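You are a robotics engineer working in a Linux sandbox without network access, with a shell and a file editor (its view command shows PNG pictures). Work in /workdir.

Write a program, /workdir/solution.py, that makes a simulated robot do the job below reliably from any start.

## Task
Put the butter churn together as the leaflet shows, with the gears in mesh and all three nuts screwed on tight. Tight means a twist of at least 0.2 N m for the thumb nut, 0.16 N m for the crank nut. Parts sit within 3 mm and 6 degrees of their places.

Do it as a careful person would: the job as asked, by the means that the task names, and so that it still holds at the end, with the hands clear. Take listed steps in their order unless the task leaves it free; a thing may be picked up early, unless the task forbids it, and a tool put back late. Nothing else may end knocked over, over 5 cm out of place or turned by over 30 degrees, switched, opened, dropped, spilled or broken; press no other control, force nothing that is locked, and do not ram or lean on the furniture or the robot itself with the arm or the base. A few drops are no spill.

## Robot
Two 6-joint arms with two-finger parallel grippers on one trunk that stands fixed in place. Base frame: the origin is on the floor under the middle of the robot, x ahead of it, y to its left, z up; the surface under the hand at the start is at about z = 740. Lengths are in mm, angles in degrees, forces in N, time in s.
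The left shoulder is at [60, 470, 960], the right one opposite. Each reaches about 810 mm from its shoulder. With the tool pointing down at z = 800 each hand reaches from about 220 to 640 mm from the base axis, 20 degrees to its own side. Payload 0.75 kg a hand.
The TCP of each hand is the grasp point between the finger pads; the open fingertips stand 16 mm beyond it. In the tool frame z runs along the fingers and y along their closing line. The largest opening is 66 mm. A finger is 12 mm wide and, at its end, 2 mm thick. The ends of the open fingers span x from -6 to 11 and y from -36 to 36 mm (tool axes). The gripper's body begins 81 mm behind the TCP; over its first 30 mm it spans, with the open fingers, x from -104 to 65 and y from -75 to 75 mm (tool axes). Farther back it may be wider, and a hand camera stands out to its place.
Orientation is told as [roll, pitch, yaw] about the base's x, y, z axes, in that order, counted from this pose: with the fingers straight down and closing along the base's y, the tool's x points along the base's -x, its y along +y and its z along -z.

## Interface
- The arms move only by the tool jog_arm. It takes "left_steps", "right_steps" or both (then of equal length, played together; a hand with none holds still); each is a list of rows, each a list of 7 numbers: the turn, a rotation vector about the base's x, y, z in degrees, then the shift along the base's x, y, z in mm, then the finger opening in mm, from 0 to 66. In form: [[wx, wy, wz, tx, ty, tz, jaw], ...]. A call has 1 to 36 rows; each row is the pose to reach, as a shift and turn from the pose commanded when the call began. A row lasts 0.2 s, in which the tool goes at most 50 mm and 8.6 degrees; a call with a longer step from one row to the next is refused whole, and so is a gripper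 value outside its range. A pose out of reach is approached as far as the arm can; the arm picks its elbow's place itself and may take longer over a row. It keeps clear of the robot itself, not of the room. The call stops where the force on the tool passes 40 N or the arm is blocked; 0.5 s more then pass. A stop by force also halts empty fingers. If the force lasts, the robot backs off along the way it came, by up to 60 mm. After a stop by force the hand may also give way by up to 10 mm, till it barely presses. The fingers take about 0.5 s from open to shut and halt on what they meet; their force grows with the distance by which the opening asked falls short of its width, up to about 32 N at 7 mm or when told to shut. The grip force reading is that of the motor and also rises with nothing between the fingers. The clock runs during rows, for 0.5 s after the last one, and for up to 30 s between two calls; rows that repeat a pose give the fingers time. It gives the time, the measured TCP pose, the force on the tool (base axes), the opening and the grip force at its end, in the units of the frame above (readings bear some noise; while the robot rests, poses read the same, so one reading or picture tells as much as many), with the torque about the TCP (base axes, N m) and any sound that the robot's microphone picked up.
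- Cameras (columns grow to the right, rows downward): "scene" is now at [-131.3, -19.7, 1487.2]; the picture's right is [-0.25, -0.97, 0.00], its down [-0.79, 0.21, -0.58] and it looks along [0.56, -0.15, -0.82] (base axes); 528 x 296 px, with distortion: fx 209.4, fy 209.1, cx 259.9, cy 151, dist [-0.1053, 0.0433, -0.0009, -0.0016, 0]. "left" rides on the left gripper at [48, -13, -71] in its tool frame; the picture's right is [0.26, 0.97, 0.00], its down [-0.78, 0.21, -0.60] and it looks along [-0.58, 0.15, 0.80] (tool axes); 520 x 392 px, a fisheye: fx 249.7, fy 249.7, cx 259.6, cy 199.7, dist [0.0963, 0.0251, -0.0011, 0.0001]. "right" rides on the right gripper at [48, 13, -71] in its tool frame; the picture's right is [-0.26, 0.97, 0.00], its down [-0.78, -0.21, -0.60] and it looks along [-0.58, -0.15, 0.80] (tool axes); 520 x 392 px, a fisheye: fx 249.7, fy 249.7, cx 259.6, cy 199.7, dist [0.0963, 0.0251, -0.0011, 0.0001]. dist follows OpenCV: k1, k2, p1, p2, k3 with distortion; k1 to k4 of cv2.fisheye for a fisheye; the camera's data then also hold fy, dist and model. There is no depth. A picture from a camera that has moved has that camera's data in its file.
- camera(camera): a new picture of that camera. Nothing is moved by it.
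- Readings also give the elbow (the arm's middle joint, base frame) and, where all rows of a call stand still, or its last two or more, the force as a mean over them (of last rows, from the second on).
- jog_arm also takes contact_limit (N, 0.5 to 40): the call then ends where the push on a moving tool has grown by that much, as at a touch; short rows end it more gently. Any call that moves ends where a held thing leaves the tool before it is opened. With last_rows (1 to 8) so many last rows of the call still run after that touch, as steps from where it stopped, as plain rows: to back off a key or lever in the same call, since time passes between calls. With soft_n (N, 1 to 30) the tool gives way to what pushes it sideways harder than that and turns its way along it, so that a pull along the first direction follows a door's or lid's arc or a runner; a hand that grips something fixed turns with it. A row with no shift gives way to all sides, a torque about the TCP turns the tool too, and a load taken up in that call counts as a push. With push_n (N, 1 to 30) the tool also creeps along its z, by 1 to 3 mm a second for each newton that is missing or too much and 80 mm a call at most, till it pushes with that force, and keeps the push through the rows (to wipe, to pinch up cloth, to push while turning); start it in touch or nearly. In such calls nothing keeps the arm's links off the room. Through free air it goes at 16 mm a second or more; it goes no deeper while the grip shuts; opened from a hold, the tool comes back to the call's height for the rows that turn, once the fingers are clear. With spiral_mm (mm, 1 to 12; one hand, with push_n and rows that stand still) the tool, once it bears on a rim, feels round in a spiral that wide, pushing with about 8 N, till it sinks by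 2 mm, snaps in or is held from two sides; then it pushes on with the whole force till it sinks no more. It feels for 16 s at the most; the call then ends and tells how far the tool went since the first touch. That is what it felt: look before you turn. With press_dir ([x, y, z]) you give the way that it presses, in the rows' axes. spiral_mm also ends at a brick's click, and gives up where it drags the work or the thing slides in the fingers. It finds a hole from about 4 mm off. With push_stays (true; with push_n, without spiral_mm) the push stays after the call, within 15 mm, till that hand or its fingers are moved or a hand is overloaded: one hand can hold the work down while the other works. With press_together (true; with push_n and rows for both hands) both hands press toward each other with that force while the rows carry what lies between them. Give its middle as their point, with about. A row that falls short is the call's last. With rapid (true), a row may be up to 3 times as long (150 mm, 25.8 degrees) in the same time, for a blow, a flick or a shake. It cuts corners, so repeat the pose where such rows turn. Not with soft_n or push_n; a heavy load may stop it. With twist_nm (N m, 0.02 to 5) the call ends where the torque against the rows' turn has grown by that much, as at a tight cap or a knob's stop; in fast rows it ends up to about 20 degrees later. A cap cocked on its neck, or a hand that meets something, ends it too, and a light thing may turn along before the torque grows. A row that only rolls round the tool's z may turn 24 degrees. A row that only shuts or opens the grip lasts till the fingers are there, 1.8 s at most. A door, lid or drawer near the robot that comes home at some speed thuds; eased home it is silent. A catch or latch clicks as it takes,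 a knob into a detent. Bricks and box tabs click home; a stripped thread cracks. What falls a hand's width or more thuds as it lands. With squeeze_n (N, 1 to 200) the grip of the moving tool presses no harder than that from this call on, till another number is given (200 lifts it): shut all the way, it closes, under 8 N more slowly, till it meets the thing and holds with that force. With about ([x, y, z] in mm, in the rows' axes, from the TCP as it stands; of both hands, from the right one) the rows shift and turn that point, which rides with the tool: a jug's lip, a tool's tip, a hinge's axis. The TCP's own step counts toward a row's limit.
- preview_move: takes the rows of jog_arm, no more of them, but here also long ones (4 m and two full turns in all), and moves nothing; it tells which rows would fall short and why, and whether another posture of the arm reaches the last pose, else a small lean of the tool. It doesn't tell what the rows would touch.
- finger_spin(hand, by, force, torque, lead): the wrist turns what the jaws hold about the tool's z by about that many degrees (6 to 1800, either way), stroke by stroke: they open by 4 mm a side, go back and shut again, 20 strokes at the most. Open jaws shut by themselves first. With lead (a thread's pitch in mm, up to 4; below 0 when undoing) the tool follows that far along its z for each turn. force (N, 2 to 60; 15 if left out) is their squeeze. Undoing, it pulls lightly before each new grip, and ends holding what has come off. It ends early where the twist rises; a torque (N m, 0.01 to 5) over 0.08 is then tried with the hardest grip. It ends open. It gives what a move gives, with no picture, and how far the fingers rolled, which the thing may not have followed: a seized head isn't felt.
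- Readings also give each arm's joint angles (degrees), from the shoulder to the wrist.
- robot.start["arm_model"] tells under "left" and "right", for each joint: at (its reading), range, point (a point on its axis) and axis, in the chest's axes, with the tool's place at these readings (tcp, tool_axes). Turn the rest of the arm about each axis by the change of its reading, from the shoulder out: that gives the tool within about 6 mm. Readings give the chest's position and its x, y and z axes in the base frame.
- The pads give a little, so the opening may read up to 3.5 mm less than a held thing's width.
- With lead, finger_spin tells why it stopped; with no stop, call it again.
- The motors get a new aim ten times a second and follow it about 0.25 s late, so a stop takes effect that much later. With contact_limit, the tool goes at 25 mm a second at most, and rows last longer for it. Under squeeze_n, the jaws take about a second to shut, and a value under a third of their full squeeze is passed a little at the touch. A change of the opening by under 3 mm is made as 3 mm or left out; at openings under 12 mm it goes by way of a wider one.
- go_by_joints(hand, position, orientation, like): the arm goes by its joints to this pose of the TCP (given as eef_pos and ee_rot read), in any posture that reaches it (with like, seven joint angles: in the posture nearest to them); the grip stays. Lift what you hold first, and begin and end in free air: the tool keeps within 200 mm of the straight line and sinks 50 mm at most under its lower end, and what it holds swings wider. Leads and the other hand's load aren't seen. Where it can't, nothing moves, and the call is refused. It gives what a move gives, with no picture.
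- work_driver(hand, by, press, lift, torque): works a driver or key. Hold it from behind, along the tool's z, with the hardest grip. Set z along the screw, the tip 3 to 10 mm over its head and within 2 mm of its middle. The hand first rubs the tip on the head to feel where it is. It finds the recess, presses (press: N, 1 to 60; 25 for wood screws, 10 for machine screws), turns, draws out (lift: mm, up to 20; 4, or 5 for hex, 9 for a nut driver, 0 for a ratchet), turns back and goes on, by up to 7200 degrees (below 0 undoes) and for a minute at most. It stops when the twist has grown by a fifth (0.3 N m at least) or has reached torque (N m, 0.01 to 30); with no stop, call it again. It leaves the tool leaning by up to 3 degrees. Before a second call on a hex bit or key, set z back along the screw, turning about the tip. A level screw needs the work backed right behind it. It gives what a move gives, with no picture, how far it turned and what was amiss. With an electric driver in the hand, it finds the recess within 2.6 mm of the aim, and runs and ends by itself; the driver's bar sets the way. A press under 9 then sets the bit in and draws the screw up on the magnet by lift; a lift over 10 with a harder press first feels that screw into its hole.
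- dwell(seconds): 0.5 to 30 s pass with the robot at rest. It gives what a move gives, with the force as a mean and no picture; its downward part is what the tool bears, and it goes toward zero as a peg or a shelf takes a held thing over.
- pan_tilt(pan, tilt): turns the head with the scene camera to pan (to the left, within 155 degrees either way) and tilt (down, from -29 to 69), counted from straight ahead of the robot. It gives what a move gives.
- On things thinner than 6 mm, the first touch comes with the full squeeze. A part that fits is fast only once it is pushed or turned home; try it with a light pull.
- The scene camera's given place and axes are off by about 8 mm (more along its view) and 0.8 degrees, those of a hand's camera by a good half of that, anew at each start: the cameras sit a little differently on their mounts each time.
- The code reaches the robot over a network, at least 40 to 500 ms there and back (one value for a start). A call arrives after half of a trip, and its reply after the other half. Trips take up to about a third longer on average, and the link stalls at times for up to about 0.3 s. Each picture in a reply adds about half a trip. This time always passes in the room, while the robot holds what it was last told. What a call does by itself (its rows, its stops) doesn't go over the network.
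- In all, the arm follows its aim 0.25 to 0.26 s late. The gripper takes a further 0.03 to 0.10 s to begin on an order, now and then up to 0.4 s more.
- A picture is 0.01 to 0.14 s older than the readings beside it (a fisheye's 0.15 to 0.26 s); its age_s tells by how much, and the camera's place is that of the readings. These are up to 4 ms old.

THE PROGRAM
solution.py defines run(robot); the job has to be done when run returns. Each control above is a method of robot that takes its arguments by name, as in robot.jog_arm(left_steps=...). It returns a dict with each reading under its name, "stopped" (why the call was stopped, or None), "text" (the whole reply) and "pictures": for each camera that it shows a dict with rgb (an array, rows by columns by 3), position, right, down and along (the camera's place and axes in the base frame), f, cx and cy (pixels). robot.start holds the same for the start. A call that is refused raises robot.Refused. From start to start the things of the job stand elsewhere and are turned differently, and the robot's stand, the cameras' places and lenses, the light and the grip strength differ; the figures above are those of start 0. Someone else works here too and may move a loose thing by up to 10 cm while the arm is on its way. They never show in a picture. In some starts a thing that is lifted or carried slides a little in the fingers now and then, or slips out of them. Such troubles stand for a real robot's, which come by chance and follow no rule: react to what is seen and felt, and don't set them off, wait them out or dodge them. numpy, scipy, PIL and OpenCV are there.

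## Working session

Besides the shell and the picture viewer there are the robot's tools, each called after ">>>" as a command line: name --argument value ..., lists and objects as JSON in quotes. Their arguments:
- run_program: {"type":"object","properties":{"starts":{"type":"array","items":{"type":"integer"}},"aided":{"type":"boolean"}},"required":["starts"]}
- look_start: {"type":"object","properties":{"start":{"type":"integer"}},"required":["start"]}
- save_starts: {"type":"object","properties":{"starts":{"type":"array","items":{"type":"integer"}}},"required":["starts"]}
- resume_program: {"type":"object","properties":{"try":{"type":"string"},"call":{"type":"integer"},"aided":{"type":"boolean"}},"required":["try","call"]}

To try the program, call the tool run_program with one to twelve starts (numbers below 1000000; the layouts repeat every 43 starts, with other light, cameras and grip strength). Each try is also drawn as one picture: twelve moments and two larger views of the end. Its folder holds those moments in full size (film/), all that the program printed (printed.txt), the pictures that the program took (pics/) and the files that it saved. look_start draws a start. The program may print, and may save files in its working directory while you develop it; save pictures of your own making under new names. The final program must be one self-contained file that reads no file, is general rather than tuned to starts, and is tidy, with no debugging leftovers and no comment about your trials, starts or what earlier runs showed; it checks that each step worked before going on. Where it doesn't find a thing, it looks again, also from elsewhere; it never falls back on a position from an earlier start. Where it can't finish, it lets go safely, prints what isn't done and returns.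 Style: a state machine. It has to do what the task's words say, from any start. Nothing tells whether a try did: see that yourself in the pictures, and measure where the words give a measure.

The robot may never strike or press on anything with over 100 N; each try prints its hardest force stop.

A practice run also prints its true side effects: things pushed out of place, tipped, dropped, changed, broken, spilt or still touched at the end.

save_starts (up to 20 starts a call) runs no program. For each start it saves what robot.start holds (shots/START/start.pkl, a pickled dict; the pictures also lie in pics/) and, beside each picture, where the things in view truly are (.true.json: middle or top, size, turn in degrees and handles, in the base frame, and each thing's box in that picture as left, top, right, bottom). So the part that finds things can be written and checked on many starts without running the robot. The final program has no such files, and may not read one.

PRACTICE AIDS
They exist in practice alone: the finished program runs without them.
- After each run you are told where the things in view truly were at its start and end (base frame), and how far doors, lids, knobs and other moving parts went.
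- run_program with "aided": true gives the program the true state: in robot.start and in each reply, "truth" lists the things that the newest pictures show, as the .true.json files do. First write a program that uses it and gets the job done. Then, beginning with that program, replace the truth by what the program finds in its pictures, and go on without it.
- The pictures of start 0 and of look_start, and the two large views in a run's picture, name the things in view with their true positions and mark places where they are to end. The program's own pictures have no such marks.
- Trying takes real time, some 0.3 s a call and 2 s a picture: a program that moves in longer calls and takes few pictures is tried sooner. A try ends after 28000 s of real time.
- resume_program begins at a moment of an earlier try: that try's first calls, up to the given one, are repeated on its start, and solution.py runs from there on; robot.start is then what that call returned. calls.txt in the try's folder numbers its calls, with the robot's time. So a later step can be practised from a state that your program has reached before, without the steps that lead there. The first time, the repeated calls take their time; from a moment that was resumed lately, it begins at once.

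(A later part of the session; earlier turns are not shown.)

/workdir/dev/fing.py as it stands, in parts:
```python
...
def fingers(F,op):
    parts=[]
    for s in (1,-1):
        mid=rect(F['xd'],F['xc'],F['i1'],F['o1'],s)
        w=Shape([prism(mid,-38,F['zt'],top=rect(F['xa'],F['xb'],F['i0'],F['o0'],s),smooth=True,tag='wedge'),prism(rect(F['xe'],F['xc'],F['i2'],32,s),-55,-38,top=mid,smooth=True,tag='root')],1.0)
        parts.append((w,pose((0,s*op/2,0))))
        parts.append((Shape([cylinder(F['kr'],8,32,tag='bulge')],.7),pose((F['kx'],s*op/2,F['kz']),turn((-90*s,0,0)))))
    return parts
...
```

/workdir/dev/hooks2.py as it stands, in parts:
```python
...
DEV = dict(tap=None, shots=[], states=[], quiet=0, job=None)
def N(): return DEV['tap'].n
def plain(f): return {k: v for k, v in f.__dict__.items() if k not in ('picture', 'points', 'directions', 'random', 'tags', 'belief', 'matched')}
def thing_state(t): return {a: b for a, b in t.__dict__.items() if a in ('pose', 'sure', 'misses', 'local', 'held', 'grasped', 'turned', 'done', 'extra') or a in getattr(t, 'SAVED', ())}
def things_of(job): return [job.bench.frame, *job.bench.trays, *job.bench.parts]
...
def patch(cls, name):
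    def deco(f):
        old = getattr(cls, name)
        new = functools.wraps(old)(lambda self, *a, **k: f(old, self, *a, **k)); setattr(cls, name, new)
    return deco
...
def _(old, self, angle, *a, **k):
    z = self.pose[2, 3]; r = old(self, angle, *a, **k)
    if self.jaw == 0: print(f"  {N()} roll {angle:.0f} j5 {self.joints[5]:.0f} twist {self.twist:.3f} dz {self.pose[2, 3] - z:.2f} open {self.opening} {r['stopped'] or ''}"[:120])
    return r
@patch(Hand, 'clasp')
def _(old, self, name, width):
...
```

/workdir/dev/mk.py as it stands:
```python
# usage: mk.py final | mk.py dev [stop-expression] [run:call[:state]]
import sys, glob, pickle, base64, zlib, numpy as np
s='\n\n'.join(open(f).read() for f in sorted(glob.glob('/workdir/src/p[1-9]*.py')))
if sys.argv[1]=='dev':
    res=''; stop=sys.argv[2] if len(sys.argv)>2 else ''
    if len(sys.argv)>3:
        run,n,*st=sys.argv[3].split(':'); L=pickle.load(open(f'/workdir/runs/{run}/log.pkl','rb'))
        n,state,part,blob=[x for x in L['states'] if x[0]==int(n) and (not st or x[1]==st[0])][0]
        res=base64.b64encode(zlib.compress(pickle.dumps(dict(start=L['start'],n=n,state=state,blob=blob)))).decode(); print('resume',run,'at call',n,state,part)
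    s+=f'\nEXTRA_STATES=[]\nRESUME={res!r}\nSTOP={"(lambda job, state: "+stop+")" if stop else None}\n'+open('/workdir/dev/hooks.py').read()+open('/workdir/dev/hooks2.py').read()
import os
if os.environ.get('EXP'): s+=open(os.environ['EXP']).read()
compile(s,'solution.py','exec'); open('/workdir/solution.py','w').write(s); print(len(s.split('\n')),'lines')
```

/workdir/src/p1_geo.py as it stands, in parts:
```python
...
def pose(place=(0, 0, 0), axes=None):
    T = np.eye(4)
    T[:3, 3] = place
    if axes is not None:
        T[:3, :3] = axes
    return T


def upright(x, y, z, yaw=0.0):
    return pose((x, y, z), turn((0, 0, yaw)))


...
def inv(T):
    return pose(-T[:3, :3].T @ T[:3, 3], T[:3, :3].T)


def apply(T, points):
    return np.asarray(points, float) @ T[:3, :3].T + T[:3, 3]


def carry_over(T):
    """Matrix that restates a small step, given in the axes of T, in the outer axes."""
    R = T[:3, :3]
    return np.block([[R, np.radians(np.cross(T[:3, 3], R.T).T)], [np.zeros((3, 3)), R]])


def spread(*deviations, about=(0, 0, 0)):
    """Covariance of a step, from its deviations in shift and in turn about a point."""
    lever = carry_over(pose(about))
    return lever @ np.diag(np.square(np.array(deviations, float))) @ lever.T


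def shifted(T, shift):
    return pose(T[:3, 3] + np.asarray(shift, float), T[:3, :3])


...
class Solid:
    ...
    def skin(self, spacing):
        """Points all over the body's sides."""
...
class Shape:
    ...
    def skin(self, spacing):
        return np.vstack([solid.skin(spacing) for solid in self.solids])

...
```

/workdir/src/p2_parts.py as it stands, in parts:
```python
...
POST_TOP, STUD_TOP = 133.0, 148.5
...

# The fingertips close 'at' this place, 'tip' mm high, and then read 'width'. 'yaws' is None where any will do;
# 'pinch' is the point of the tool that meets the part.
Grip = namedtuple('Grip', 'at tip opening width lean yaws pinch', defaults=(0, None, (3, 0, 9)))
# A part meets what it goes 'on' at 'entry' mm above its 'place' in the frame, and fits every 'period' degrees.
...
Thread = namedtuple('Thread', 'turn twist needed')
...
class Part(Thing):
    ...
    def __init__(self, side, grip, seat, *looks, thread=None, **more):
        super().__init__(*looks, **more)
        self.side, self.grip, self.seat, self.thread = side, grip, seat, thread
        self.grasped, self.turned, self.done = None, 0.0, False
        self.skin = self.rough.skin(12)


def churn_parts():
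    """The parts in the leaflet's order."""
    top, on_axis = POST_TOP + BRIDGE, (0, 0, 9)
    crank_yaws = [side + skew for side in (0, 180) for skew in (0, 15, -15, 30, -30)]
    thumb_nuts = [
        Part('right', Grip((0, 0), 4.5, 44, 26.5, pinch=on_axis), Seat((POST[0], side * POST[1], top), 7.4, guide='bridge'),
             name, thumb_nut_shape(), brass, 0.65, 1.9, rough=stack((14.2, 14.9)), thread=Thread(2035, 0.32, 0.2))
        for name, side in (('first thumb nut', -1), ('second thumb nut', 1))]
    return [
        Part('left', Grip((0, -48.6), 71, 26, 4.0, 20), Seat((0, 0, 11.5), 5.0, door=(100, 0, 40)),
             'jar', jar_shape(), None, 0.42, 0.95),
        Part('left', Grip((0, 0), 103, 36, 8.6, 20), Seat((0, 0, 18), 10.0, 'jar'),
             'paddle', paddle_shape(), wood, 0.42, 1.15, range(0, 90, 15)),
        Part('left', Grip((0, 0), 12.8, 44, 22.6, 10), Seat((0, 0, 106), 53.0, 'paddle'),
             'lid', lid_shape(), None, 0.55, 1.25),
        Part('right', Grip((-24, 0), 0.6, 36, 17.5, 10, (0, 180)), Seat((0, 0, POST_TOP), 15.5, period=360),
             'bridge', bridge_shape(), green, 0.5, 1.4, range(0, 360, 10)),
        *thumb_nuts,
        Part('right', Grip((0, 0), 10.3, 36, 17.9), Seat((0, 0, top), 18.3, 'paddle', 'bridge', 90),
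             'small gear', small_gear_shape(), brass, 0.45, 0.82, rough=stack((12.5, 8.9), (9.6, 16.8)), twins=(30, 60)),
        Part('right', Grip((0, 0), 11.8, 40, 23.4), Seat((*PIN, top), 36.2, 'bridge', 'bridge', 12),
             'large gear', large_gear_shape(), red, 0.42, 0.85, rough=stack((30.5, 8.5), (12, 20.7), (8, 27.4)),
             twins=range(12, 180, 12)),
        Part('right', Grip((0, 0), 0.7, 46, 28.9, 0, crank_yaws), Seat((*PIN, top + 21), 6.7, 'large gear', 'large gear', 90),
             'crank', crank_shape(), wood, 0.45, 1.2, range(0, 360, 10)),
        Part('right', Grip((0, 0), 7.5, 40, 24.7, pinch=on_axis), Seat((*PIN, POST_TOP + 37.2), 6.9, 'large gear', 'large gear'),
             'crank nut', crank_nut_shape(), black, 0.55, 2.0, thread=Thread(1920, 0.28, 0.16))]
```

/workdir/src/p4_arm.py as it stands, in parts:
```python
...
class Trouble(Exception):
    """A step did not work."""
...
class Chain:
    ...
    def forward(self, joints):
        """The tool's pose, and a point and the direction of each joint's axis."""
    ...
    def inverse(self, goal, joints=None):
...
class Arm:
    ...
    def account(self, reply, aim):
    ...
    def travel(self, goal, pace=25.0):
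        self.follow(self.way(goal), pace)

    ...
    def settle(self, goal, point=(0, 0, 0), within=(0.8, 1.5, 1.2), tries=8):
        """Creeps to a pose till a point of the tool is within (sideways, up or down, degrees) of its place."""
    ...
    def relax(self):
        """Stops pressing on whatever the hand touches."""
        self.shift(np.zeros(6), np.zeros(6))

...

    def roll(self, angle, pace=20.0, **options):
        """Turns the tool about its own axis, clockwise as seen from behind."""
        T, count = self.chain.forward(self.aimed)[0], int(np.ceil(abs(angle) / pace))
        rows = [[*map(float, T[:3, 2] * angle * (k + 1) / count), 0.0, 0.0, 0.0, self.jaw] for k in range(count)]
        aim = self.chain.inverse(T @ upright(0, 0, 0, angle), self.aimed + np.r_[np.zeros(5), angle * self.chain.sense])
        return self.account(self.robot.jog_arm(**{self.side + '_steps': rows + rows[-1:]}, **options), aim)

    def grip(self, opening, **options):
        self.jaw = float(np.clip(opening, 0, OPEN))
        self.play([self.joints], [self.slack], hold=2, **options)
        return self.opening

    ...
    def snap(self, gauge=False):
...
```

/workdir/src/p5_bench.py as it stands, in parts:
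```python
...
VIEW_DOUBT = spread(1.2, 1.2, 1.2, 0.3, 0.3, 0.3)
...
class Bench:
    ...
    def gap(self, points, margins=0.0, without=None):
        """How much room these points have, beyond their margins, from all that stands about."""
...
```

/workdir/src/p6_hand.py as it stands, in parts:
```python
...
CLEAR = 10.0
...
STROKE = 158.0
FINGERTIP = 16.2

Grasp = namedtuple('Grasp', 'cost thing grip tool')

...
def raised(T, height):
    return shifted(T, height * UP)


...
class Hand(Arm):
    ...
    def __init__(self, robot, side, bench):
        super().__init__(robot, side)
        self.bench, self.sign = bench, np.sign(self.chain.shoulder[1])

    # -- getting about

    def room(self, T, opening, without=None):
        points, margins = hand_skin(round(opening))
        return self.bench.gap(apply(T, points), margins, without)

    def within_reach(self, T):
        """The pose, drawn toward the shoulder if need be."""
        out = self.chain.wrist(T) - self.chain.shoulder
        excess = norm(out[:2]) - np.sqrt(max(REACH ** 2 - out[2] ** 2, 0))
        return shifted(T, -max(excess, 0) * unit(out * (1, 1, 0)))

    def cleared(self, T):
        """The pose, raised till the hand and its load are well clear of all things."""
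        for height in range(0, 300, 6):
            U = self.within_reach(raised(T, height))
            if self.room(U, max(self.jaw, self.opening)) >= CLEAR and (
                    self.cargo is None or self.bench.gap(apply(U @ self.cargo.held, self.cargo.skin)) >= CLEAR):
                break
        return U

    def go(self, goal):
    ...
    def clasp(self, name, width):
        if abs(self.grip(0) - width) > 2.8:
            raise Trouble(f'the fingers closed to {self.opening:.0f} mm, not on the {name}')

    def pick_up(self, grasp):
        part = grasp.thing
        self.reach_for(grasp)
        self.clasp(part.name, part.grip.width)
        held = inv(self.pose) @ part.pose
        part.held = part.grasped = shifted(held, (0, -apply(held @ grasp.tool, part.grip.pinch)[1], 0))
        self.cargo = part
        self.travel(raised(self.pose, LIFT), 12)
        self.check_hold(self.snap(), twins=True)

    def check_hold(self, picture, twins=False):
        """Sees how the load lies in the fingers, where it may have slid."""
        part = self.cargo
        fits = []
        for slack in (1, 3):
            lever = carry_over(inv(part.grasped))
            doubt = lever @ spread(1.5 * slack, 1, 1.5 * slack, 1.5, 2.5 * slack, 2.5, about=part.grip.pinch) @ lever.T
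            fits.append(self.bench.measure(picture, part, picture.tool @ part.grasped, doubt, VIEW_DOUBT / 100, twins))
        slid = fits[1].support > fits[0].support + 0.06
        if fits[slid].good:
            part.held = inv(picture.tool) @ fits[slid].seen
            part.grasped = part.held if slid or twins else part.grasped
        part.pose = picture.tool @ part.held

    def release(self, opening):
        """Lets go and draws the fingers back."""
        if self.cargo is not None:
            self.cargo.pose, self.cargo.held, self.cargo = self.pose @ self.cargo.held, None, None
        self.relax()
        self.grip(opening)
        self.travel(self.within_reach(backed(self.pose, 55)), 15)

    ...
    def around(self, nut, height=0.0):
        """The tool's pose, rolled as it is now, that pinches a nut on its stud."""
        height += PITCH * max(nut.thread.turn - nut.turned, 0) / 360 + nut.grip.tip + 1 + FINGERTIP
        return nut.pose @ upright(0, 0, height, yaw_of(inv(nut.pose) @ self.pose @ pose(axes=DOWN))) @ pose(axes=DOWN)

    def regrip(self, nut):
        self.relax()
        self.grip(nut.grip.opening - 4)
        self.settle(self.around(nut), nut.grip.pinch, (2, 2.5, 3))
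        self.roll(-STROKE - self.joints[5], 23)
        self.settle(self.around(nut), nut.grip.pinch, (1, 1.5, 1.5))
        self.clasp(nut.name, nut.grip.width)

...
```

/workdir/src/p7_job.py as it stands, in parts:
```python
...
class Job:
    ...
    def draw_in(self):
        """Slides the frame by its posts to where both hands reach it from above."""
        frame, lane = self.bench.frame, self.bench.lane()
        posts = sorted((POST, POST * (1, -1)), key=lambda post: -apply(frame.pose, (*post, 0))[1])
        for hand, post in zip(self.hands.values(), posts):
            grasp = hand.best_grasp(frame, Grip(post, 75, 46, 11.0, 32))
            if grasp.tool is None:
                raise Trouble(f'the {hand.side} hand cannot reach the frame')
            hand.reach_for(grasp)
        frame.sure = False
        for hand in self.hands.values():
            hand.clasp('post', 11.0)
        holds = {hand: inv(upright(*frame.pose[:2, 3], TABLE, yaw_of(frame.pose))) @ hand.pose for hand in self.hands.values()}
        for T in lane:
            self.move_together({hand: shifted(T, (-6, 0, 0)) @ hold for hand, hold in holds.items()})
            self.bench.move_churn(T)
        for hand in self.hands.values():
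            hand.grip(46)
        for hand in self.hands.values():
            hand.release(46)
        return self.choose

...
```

```bash
cd /workdir; python3 - <<'E'
import re
def sub(f,a,b,n=1):
    s=open(f).read(); assert s.count(a)>=1,(f,a); open(f,'w').write(s.replace(a,b) if n==0 else s.replace(a,b,n))
f='src/p4_arm.py'
s=open(f).read()
i=s.index("    def roll(self"); j=s.index("    def grip(self")
s=s[:i]+'''    def roll(self, angle, pace=20.0, axis=0.0, **options):
        """Turns the tool clockwise as seen from behind, about its own axis or one that lies so far along its x."""
        T, count = self.chain.forward(self.aimed)[0], int(np.ceil(abs(angle) / pace))
        angles = np.linspace(0, angle, count + 1)[1:]
        poses = [T @ upright(axis, 0, 0, part) @ pose((-axis, 0, 0)) for part in angles]
        rows = [[*map(float, T[:3, 2] * part), *map(float, (U - T)[:3, 3]), self.jaw] for part, U in zip(angles, poses)]
        aim = self.chain.inverse(poses[-1], self.aimed + np.r_[np.zeros(5), angle * self.chain.sense])
        return self.account(self.robot.jog_arm(**{self.side + '_steps': rows + rows[-1:]}, **options), aim)

'''+s[j:]
open(f,'w').write(s)
f='src/p6_hand.py'
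s=open(f).read()
i=s.index("    def regrip(self")
s=s[:i]+'''    def regrip(self, nut, firmly=False):
        """Opens, rolls back and shuts again. A firm grip lies deeper, with the nut in the middle of the pads."""
        self.relax()
        self.grip(nut.grip.opening - 4)
        self.settle(self.around(nut), nut.grip.pinch, (2, 2.5, 3))
        self.roll(-STROKE - self.joints[5], 23)
        self.settle(self.around(nut) @ pose((-PAD_MIDDLE * firmly, 0, 2 * firmly)), nut.grip.pinch, (1, 1.5, 1.5))
        self.clasp(nut.name, nut.grip.width)

    def run_down(self, nut):
        """Turns a nut stroke by stroke till it is nearly down, and notes the twist that the wrist reads meanwhile."""
        while nut.turned < nut.thread.turn - 60:
            if self.joints[5] > STROKE - 25 or self.jaw > 0:
                self.regrip(nut)
            angle = self.joints[5]
            self.roll(min(STROKE - 12 - angle, nut.thread.turn - 50 - nut.turned), 16, twist_nm=0.15)
            nut.turned += self.joints[5] - angle
            if self.reply['stopped']:
                break
            self.idle_twists.append(self.twist)

    def wrench(self, nut):
        """Turns on in small steps till the nut is tight or the fingers slide over its knurl; gives the greatest twist."""
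        self.regrip(nut, firmly=True)
        most, borne = 0.0, 0
        while most < nut.thread.twist and borne < 70 and self.joints[5] < STROKE - 12 and self.opening > nut.grip.width - 2:
            step = 2.5 if most > 0.1 else 6
            self.roll(step, axis=PAD_MIDDLE)
            most = max(most, np.median(self.idle_twists) - self.twist)
            borne += step * (most > 0.1)
            nut.turned += step
        return most

    def tighten(self, nut):
        for _ in range(3):
            self.run_down(nut)
            twist = self.wrench(nut)
            if twist > nut.thread.needed + 0.02:
                break
        self.release(nut.grip.opening - 4)
        if twist < nut.thread.needed:
            raise Trouble(f'the {nut.name} is not tight yet')
'''
s=s.replace("FINGERTIP = 16.2\n","FINGERTIP = 16.2\nPAD_MIDDLE = 3.0\n")
s=s.replace("        self.bench, self.sign = bench, np.sign(self.chain.shoulder[1])\n","        self.bench, self.sign = bench, np.sign(self.chain.shoulder[1])\n        self.idle_twists = [-0.13]\n")
s=s.replace('''        """The pose, raised till the hand and its load are well clear of all things."""
        for height in range(0, 300, 6):
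            U = self.within_reach(raised(T, height))
            if self.room(U, max(self.jaw, self.opening)) >= CLEAR and (
                    self.cargo is None or self.bench.gap(apply(U @ self.cargo.held, self.cargo.skin)) >= CLEAR):
                break
        return U
''','''        """The pose, raised till the hand and its load are well clear of all things, even if the load slides."""
        part = self.cargo
        for height in range(0, 300, 6):
            U = self.within_reach(raised(T, height))
            if self.room(U, max(self.jaw, self.opening)) >= CLEAR and (
                    part is None or self.bench.gap(apply(raised(U @ part.held, -part.leeway), part.skin)) >= CLEAR):
                break
        return U
''')
i=s.index("    def check_hold(self"); j=s.index("    def release(self")
s=s[:i]+'''    def check_hold(self, picture, first=False):
        """Sees how the load lies in the fingers, where it may have slid or swung."""
        part = self.cargo

        def measure(drop, slack):
            held = shifted(part.grasped, -drop * part.grasped[:3, 2])
            lever = carry_over(inv(held))
            doubt = lever @ spread(1.5 * slack, 1, 1.5 * slack, 1.5, 2.5 * slack, 2.5, about=part.grip.pinch) @ lever.T
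            return self.bench.measure(picture, part, picture.tool @ held, doubt, VIEW_DOUBT / 100, first)
        fit, slid = measure(0, 1), False
        if first or fit.score < 0.9 * part.score:
            other = max((measure(drop, 3) for drop in np.arange(0, part.leeway, 7)), key=lambda fit: fit.score)
            slid = other.score > 1.08 * fit.score
            fit = other if slid else fit
        if fit.good:
            part.held, part.score = inv(picture.tool) @ fit.seen, fit.score
            part.grasped = part.held if slid or first else part.grasped
        part.pose = picture.tool @ part.held

'''+s[j:]
s=s.replace("self.check_hold(self.snap(), twins=True)","self.check_hold(self.snap(), first=True)")
s=s.replace("        self.cargo = part\n        self.travel(raised","        self.cargo, part.score = part, np.inf\n        self.travel(raised")
open(f,'w').write(s)
f='src/p2_parts.py'
sub(f,"        self.grasped, self.turned, self.done = None, 0.0, False\n        self.skin = self.rough.skin(12)\n",
'''        self.grasped, self.score, self.turned, self.done = None, 0.0, 0.0, False
        self.skin = self.rough.skin(12)

    @property
    def leeway(self):
        """How far it can still slide down in the fingers."""
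        pinched = apply(inv(self.grasped), self.grip.pinch)[2]
        return max(self.grip.top - pinched + 7, 1.0)
''')
s=open(f).read()
s=s.replace("Grip = namedtuple('Grip', 'at tip opening width lean yaws pinch'","Grip = namedtuple('Grip', 'at tip top opening width lean yaws pinch'")
s=s.replace("# The fingertips close 'at' this place, 'tip' mm high, and then read 'width'. 'yaws' is None where any will do;\n# 'pinch' is the point of the tool that meets the part.",
"# The fingertips close 'at' this place, 'tip' mm high where the part is 'top' mm high, and then read 'width'.\n# 'yaws' is None where any will do; 'pinch' is the point of the tool that meets the part.")
for a,b in (("4.5, 44, 26.5","4.5, 15, 44, 26.5"),("71, 26, 4.0","71, 100, 26, 4.0"),("103, 36, 8.6","103, 141, 36, 8.6"),("12.8, 44","12.8, 27, 44"),("0.6, 36, 17.5","0.6, 8, 36, 17.5"),("10.3, 36","10.3, 17, 36"),("11.8, 40","11.8, 21, 40"),("0.7, 46","0.7, 6, 46"),("7.5, 40, 24.7","7.5, 15, 40, 24.7"),("Thread(2035, 0.32, 0.2)","Thread(2035, 0.3, 0.2)"),("Thread(1920, 0.28, 0.16)","Thread(1920, 0.26, 0.16)")):
    assert a in s,a; s=s.replace(a,b)
open(f,'w').write(s)
sub('src/p7_job.py',"Grip(post, 75, 46, 11.0, 32)","Grip(post, 75, POST_TOP, 46, 11.0, 32)")
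f='dev/hooks2.py'
sub(f,"'grasped', 'turned',","'grasped', 'score', 'turned',")
sub(f,'''    if self.jaw == 0: print(f"  {N()} roll''','''    if self.jaw == 0 and 'axis' in k: DEV.setdefault('tw', []).append(f"{-self.twist*100:.0f}")
    elif self.jaw == 0: print(f"  {N()} roll''')
sub(f,"@patch(Hand, 'clasp')",'''@patch(Hand, 'wrench')
def _(old, self, nut):
    DEV['tw'] = []; t = nut.turned; r = old(self, nut); print(f"  {N()} wrench {r:.2f} idle {np.median(self.idle_twists):.2f} from {t:.0f} to {nut.turned:.0f} open {self.opening}: {' '.join(DEV['tw'])}"); return r
@patch(Hand, 'clasp')''')
E
sed -n 1,60p src/p1_geo.py; cd dev; python3 mk.py dev "job.setbacks[job.part]>=5"; grep -n "paddle" ../runs/026_start15/out.txt | cut -c1-140 | sed -n 4,40p
```

```text
import functools
import itertools
from collections import Counter, namedtuple

import cv2
import numpy as np
from scipy.ndimage import maximum_filter1d
from scipy.spatial.transform import Rotation

UP = np.array([0.0, 0.0, 1.0])


# ---------------------------------------------------------------- poses

def turn(vector):
    """Rotation matrix of a rotation vector in degrees."""
    return cv2.Rodrigues(np.radians(np.asarray(vector, float)))[0]


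def turn_of(matrix):
    return Rotation.from_matrix(matrix).as_rotvec(degrees=True)


def pose(place=(0, 0, 0), axes=None):
    T = np.eye(4)
    T[:3, 3] = place
    if axes is not None:
        T[:3, :3] = axes
    return T


def upright(x, y, z, yaw=0.0):
    return pose((x, y, z), turn((0, 0, yaw)))


def nudge(step):
    """Small pose from three shifts and three turns."""
    return pose(step[:3], turn(step[3:]))


def step_of(T):
    return np.r_[T[:3, 3], turn_of(T[:3, :3])]


def inv(T):
    return pose(-T[:3, :3].T @ T[:3, 3], T[:3, :3].T)


def apply(T, points):
    return np.asarray(points, float) @ T[:3, :3].T + T[:3, 3]


def carry_over(T):
    """Matrix that restates a small step, given in the axes of T, in the outer axes."""
    R = T[:3, :3]
    return np.block([[R, np.radians(np.cross(T[:3, 3], R.T).T)], [np.zeros((3, 3)), R]])


def spread(*deviations, about=(0, 0, 0)):
    """Covariance of a step, from its deviations in shift and in turn about a point."""
2062 lines
79:  164 see paddle 0.61/593/1.65 by [-2.3  1.5  1.4  0.9  0.1 -0.2] err [-0.6 -2.6  1.4] -0.0
81:== 164 pick paddle t=358.2 real=297
82:  grasp left paddle at [566. 391. 746.] cost 0.0 lean 20 j5 -2 room 30.0 stretch 454
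83:  166 see paddle 0.73/625/1.75 by [-0.4 -1.5  2.1  0.6  0.1 -0.2] err [-1.  -4.1  2.1] -0.2
84:  168 see paddle 0.67/629/1.71 by [ 0.5 -0.1  0.5  0.5  0.1 -0.2] err [-0.5 -4.2  2.6] -0.5
85:  173 clasp paddle 9.0 (8.6) force 20.4
86:  175 see paddle* 0.70/570/1.88 by [ 1.   0.4  0.8  0.4 -0.5  0.2] err [-1.3 -3.6  3.3] 0.2
87:  175 see paddle* 0.70/570/1.87 by [ 0.9  0.3  0.9  0.4 -0.5  0.2] err [-1.4 -3.7  3.3] 0.2
88:== 175 put_on paddle t=372.7 real=306
91:put_on: the paddle slipped out of the left hand
92:== 176 recover paddle t=376.4 real=308
95:== 181 aim paddle t=384.6 real=310
98:== 184 find paddle t=389.7 real=313
99:  186 see paddle 0.12/720/0.00 BAD by [-19.  -30.6   0.2   0.   -0.1  -2. ] err [-41.6 -74.9  -5.8] 9.0
101:186 discover paddle [531 335 746] err [-0.5 -2.2  0. ] -0.5
102:== 186 pick paddle t=394.6 real=318
103:  grasp left paddle at [531. 335. 746.] cost 0.0 lean 20 j5 -2 room 30.0 stretch 432
104:  188 see paddle 0.69/633/1.60 by [-1.3  0.1  0.8 -0.1 -0.5  0.1] err [-0.8 -3.5  0.8] -0.4
105:  190 see paddle 0.62/660/1.55 by [-0.5 -0.2  0.7 -0.1 -0.4  0. ] err [-0.8 -4.   1.5] -0.4
106:  194 clasp paddle 9.0 (8.6) force 21.1
107:  196 see paddle* 0.46/569/1.02 by [-0.2 -1.   0.1 -1.7 -0.1 -5.4] err [ 0.1 -3.3 31.3] 0.1
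108:  196 see paddle* 0.45/570/1.01 by [-0.3 -1.1  0.6 -2.2 -0.2 -5.4] err [ 0.1 -3.4 31.8] 0.1
109:== 196 put_on paddle t=410.1 real=326
111:  199 see paddle* 0.47/571/0.98 by [ 1.2  0.6 -0.3  0.4 -1.1  1.3] err [-0.3 -2.8 31.4] 0.8 tilt 2
112:  199 see paddle* 0.45/571/0.94 by [ 0.8  0.5 -0.6  0.4 -0.1  0.9] err [-0.5 -3.1 31.1] 0.4 tilt 2
114:  201 see paddle* 0.46/569/0.96 by [ 0.6  0.6 -0.3  0.4 -0.   0.9] err [-2.4 -4.  32.5] 0.6 tilt 2
115:  201 see paddle* 0.45/570/0.95 by [ 0.6  0.6 -0.4  0.4 -0.   0.9] err [-2.4 -4.  32.4] 0.6 tilt 2
118:  207 see paddle* 0.47/555/1.02 by [ 0.8  5.3  0.1  2.5 -0.8  2.1] err [-1.6 -3.  32.3] 0.0 tilt 3
119:  207 see paddle* 0.46/557/0.99 by [ 0.7  5.3  0.2  2.4 -0.5  1.9] err [-1.6 -3.  32.4] -0.2 tilt 3
122:  209 see paddle* 0.44/531/1.02 by [ 3.5 10.3  3.3  5.6 -2.2  2.2] err [-0.1 -1.7 30.3] 0.3 tilt 6
123:  209 see paddle* 0.45/532/1.02 by [ 3.4 10.4  3.6  5.7 -2.1  2.2] err [-0.4 -1.6 30.5] 0.2 tilt 6
128:  213 see paddle* 0.43/561/0.98 by [ 4.7  4.3  2.7  2.9 -2.7  1.8] err [ 0.3 -3.6 28.5] 1.2 tilt 4
129:  213 see paddle* 0.64/582/1.48 by [  3.4  10.2 -21.8   5.2  -1.4   1. ] err [-3.7 -0.2  3.8] 0.5 tilt 4
133:== 218 inspect paddle t=452.6 real=353
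135:  219 see paddle 0.58/648/1.29 by [ 0.2  9.8 -1.5 -0.4 -0.4 -1.5] err [-0.8 -3.4  0.6] -0.3
138:  221 see paddle 0.64/630/1.35 by [ 0.6 -0.8  0.  -0.2 -0.4  0.4] err [-0.6 -3.   1.3] 0.0
```

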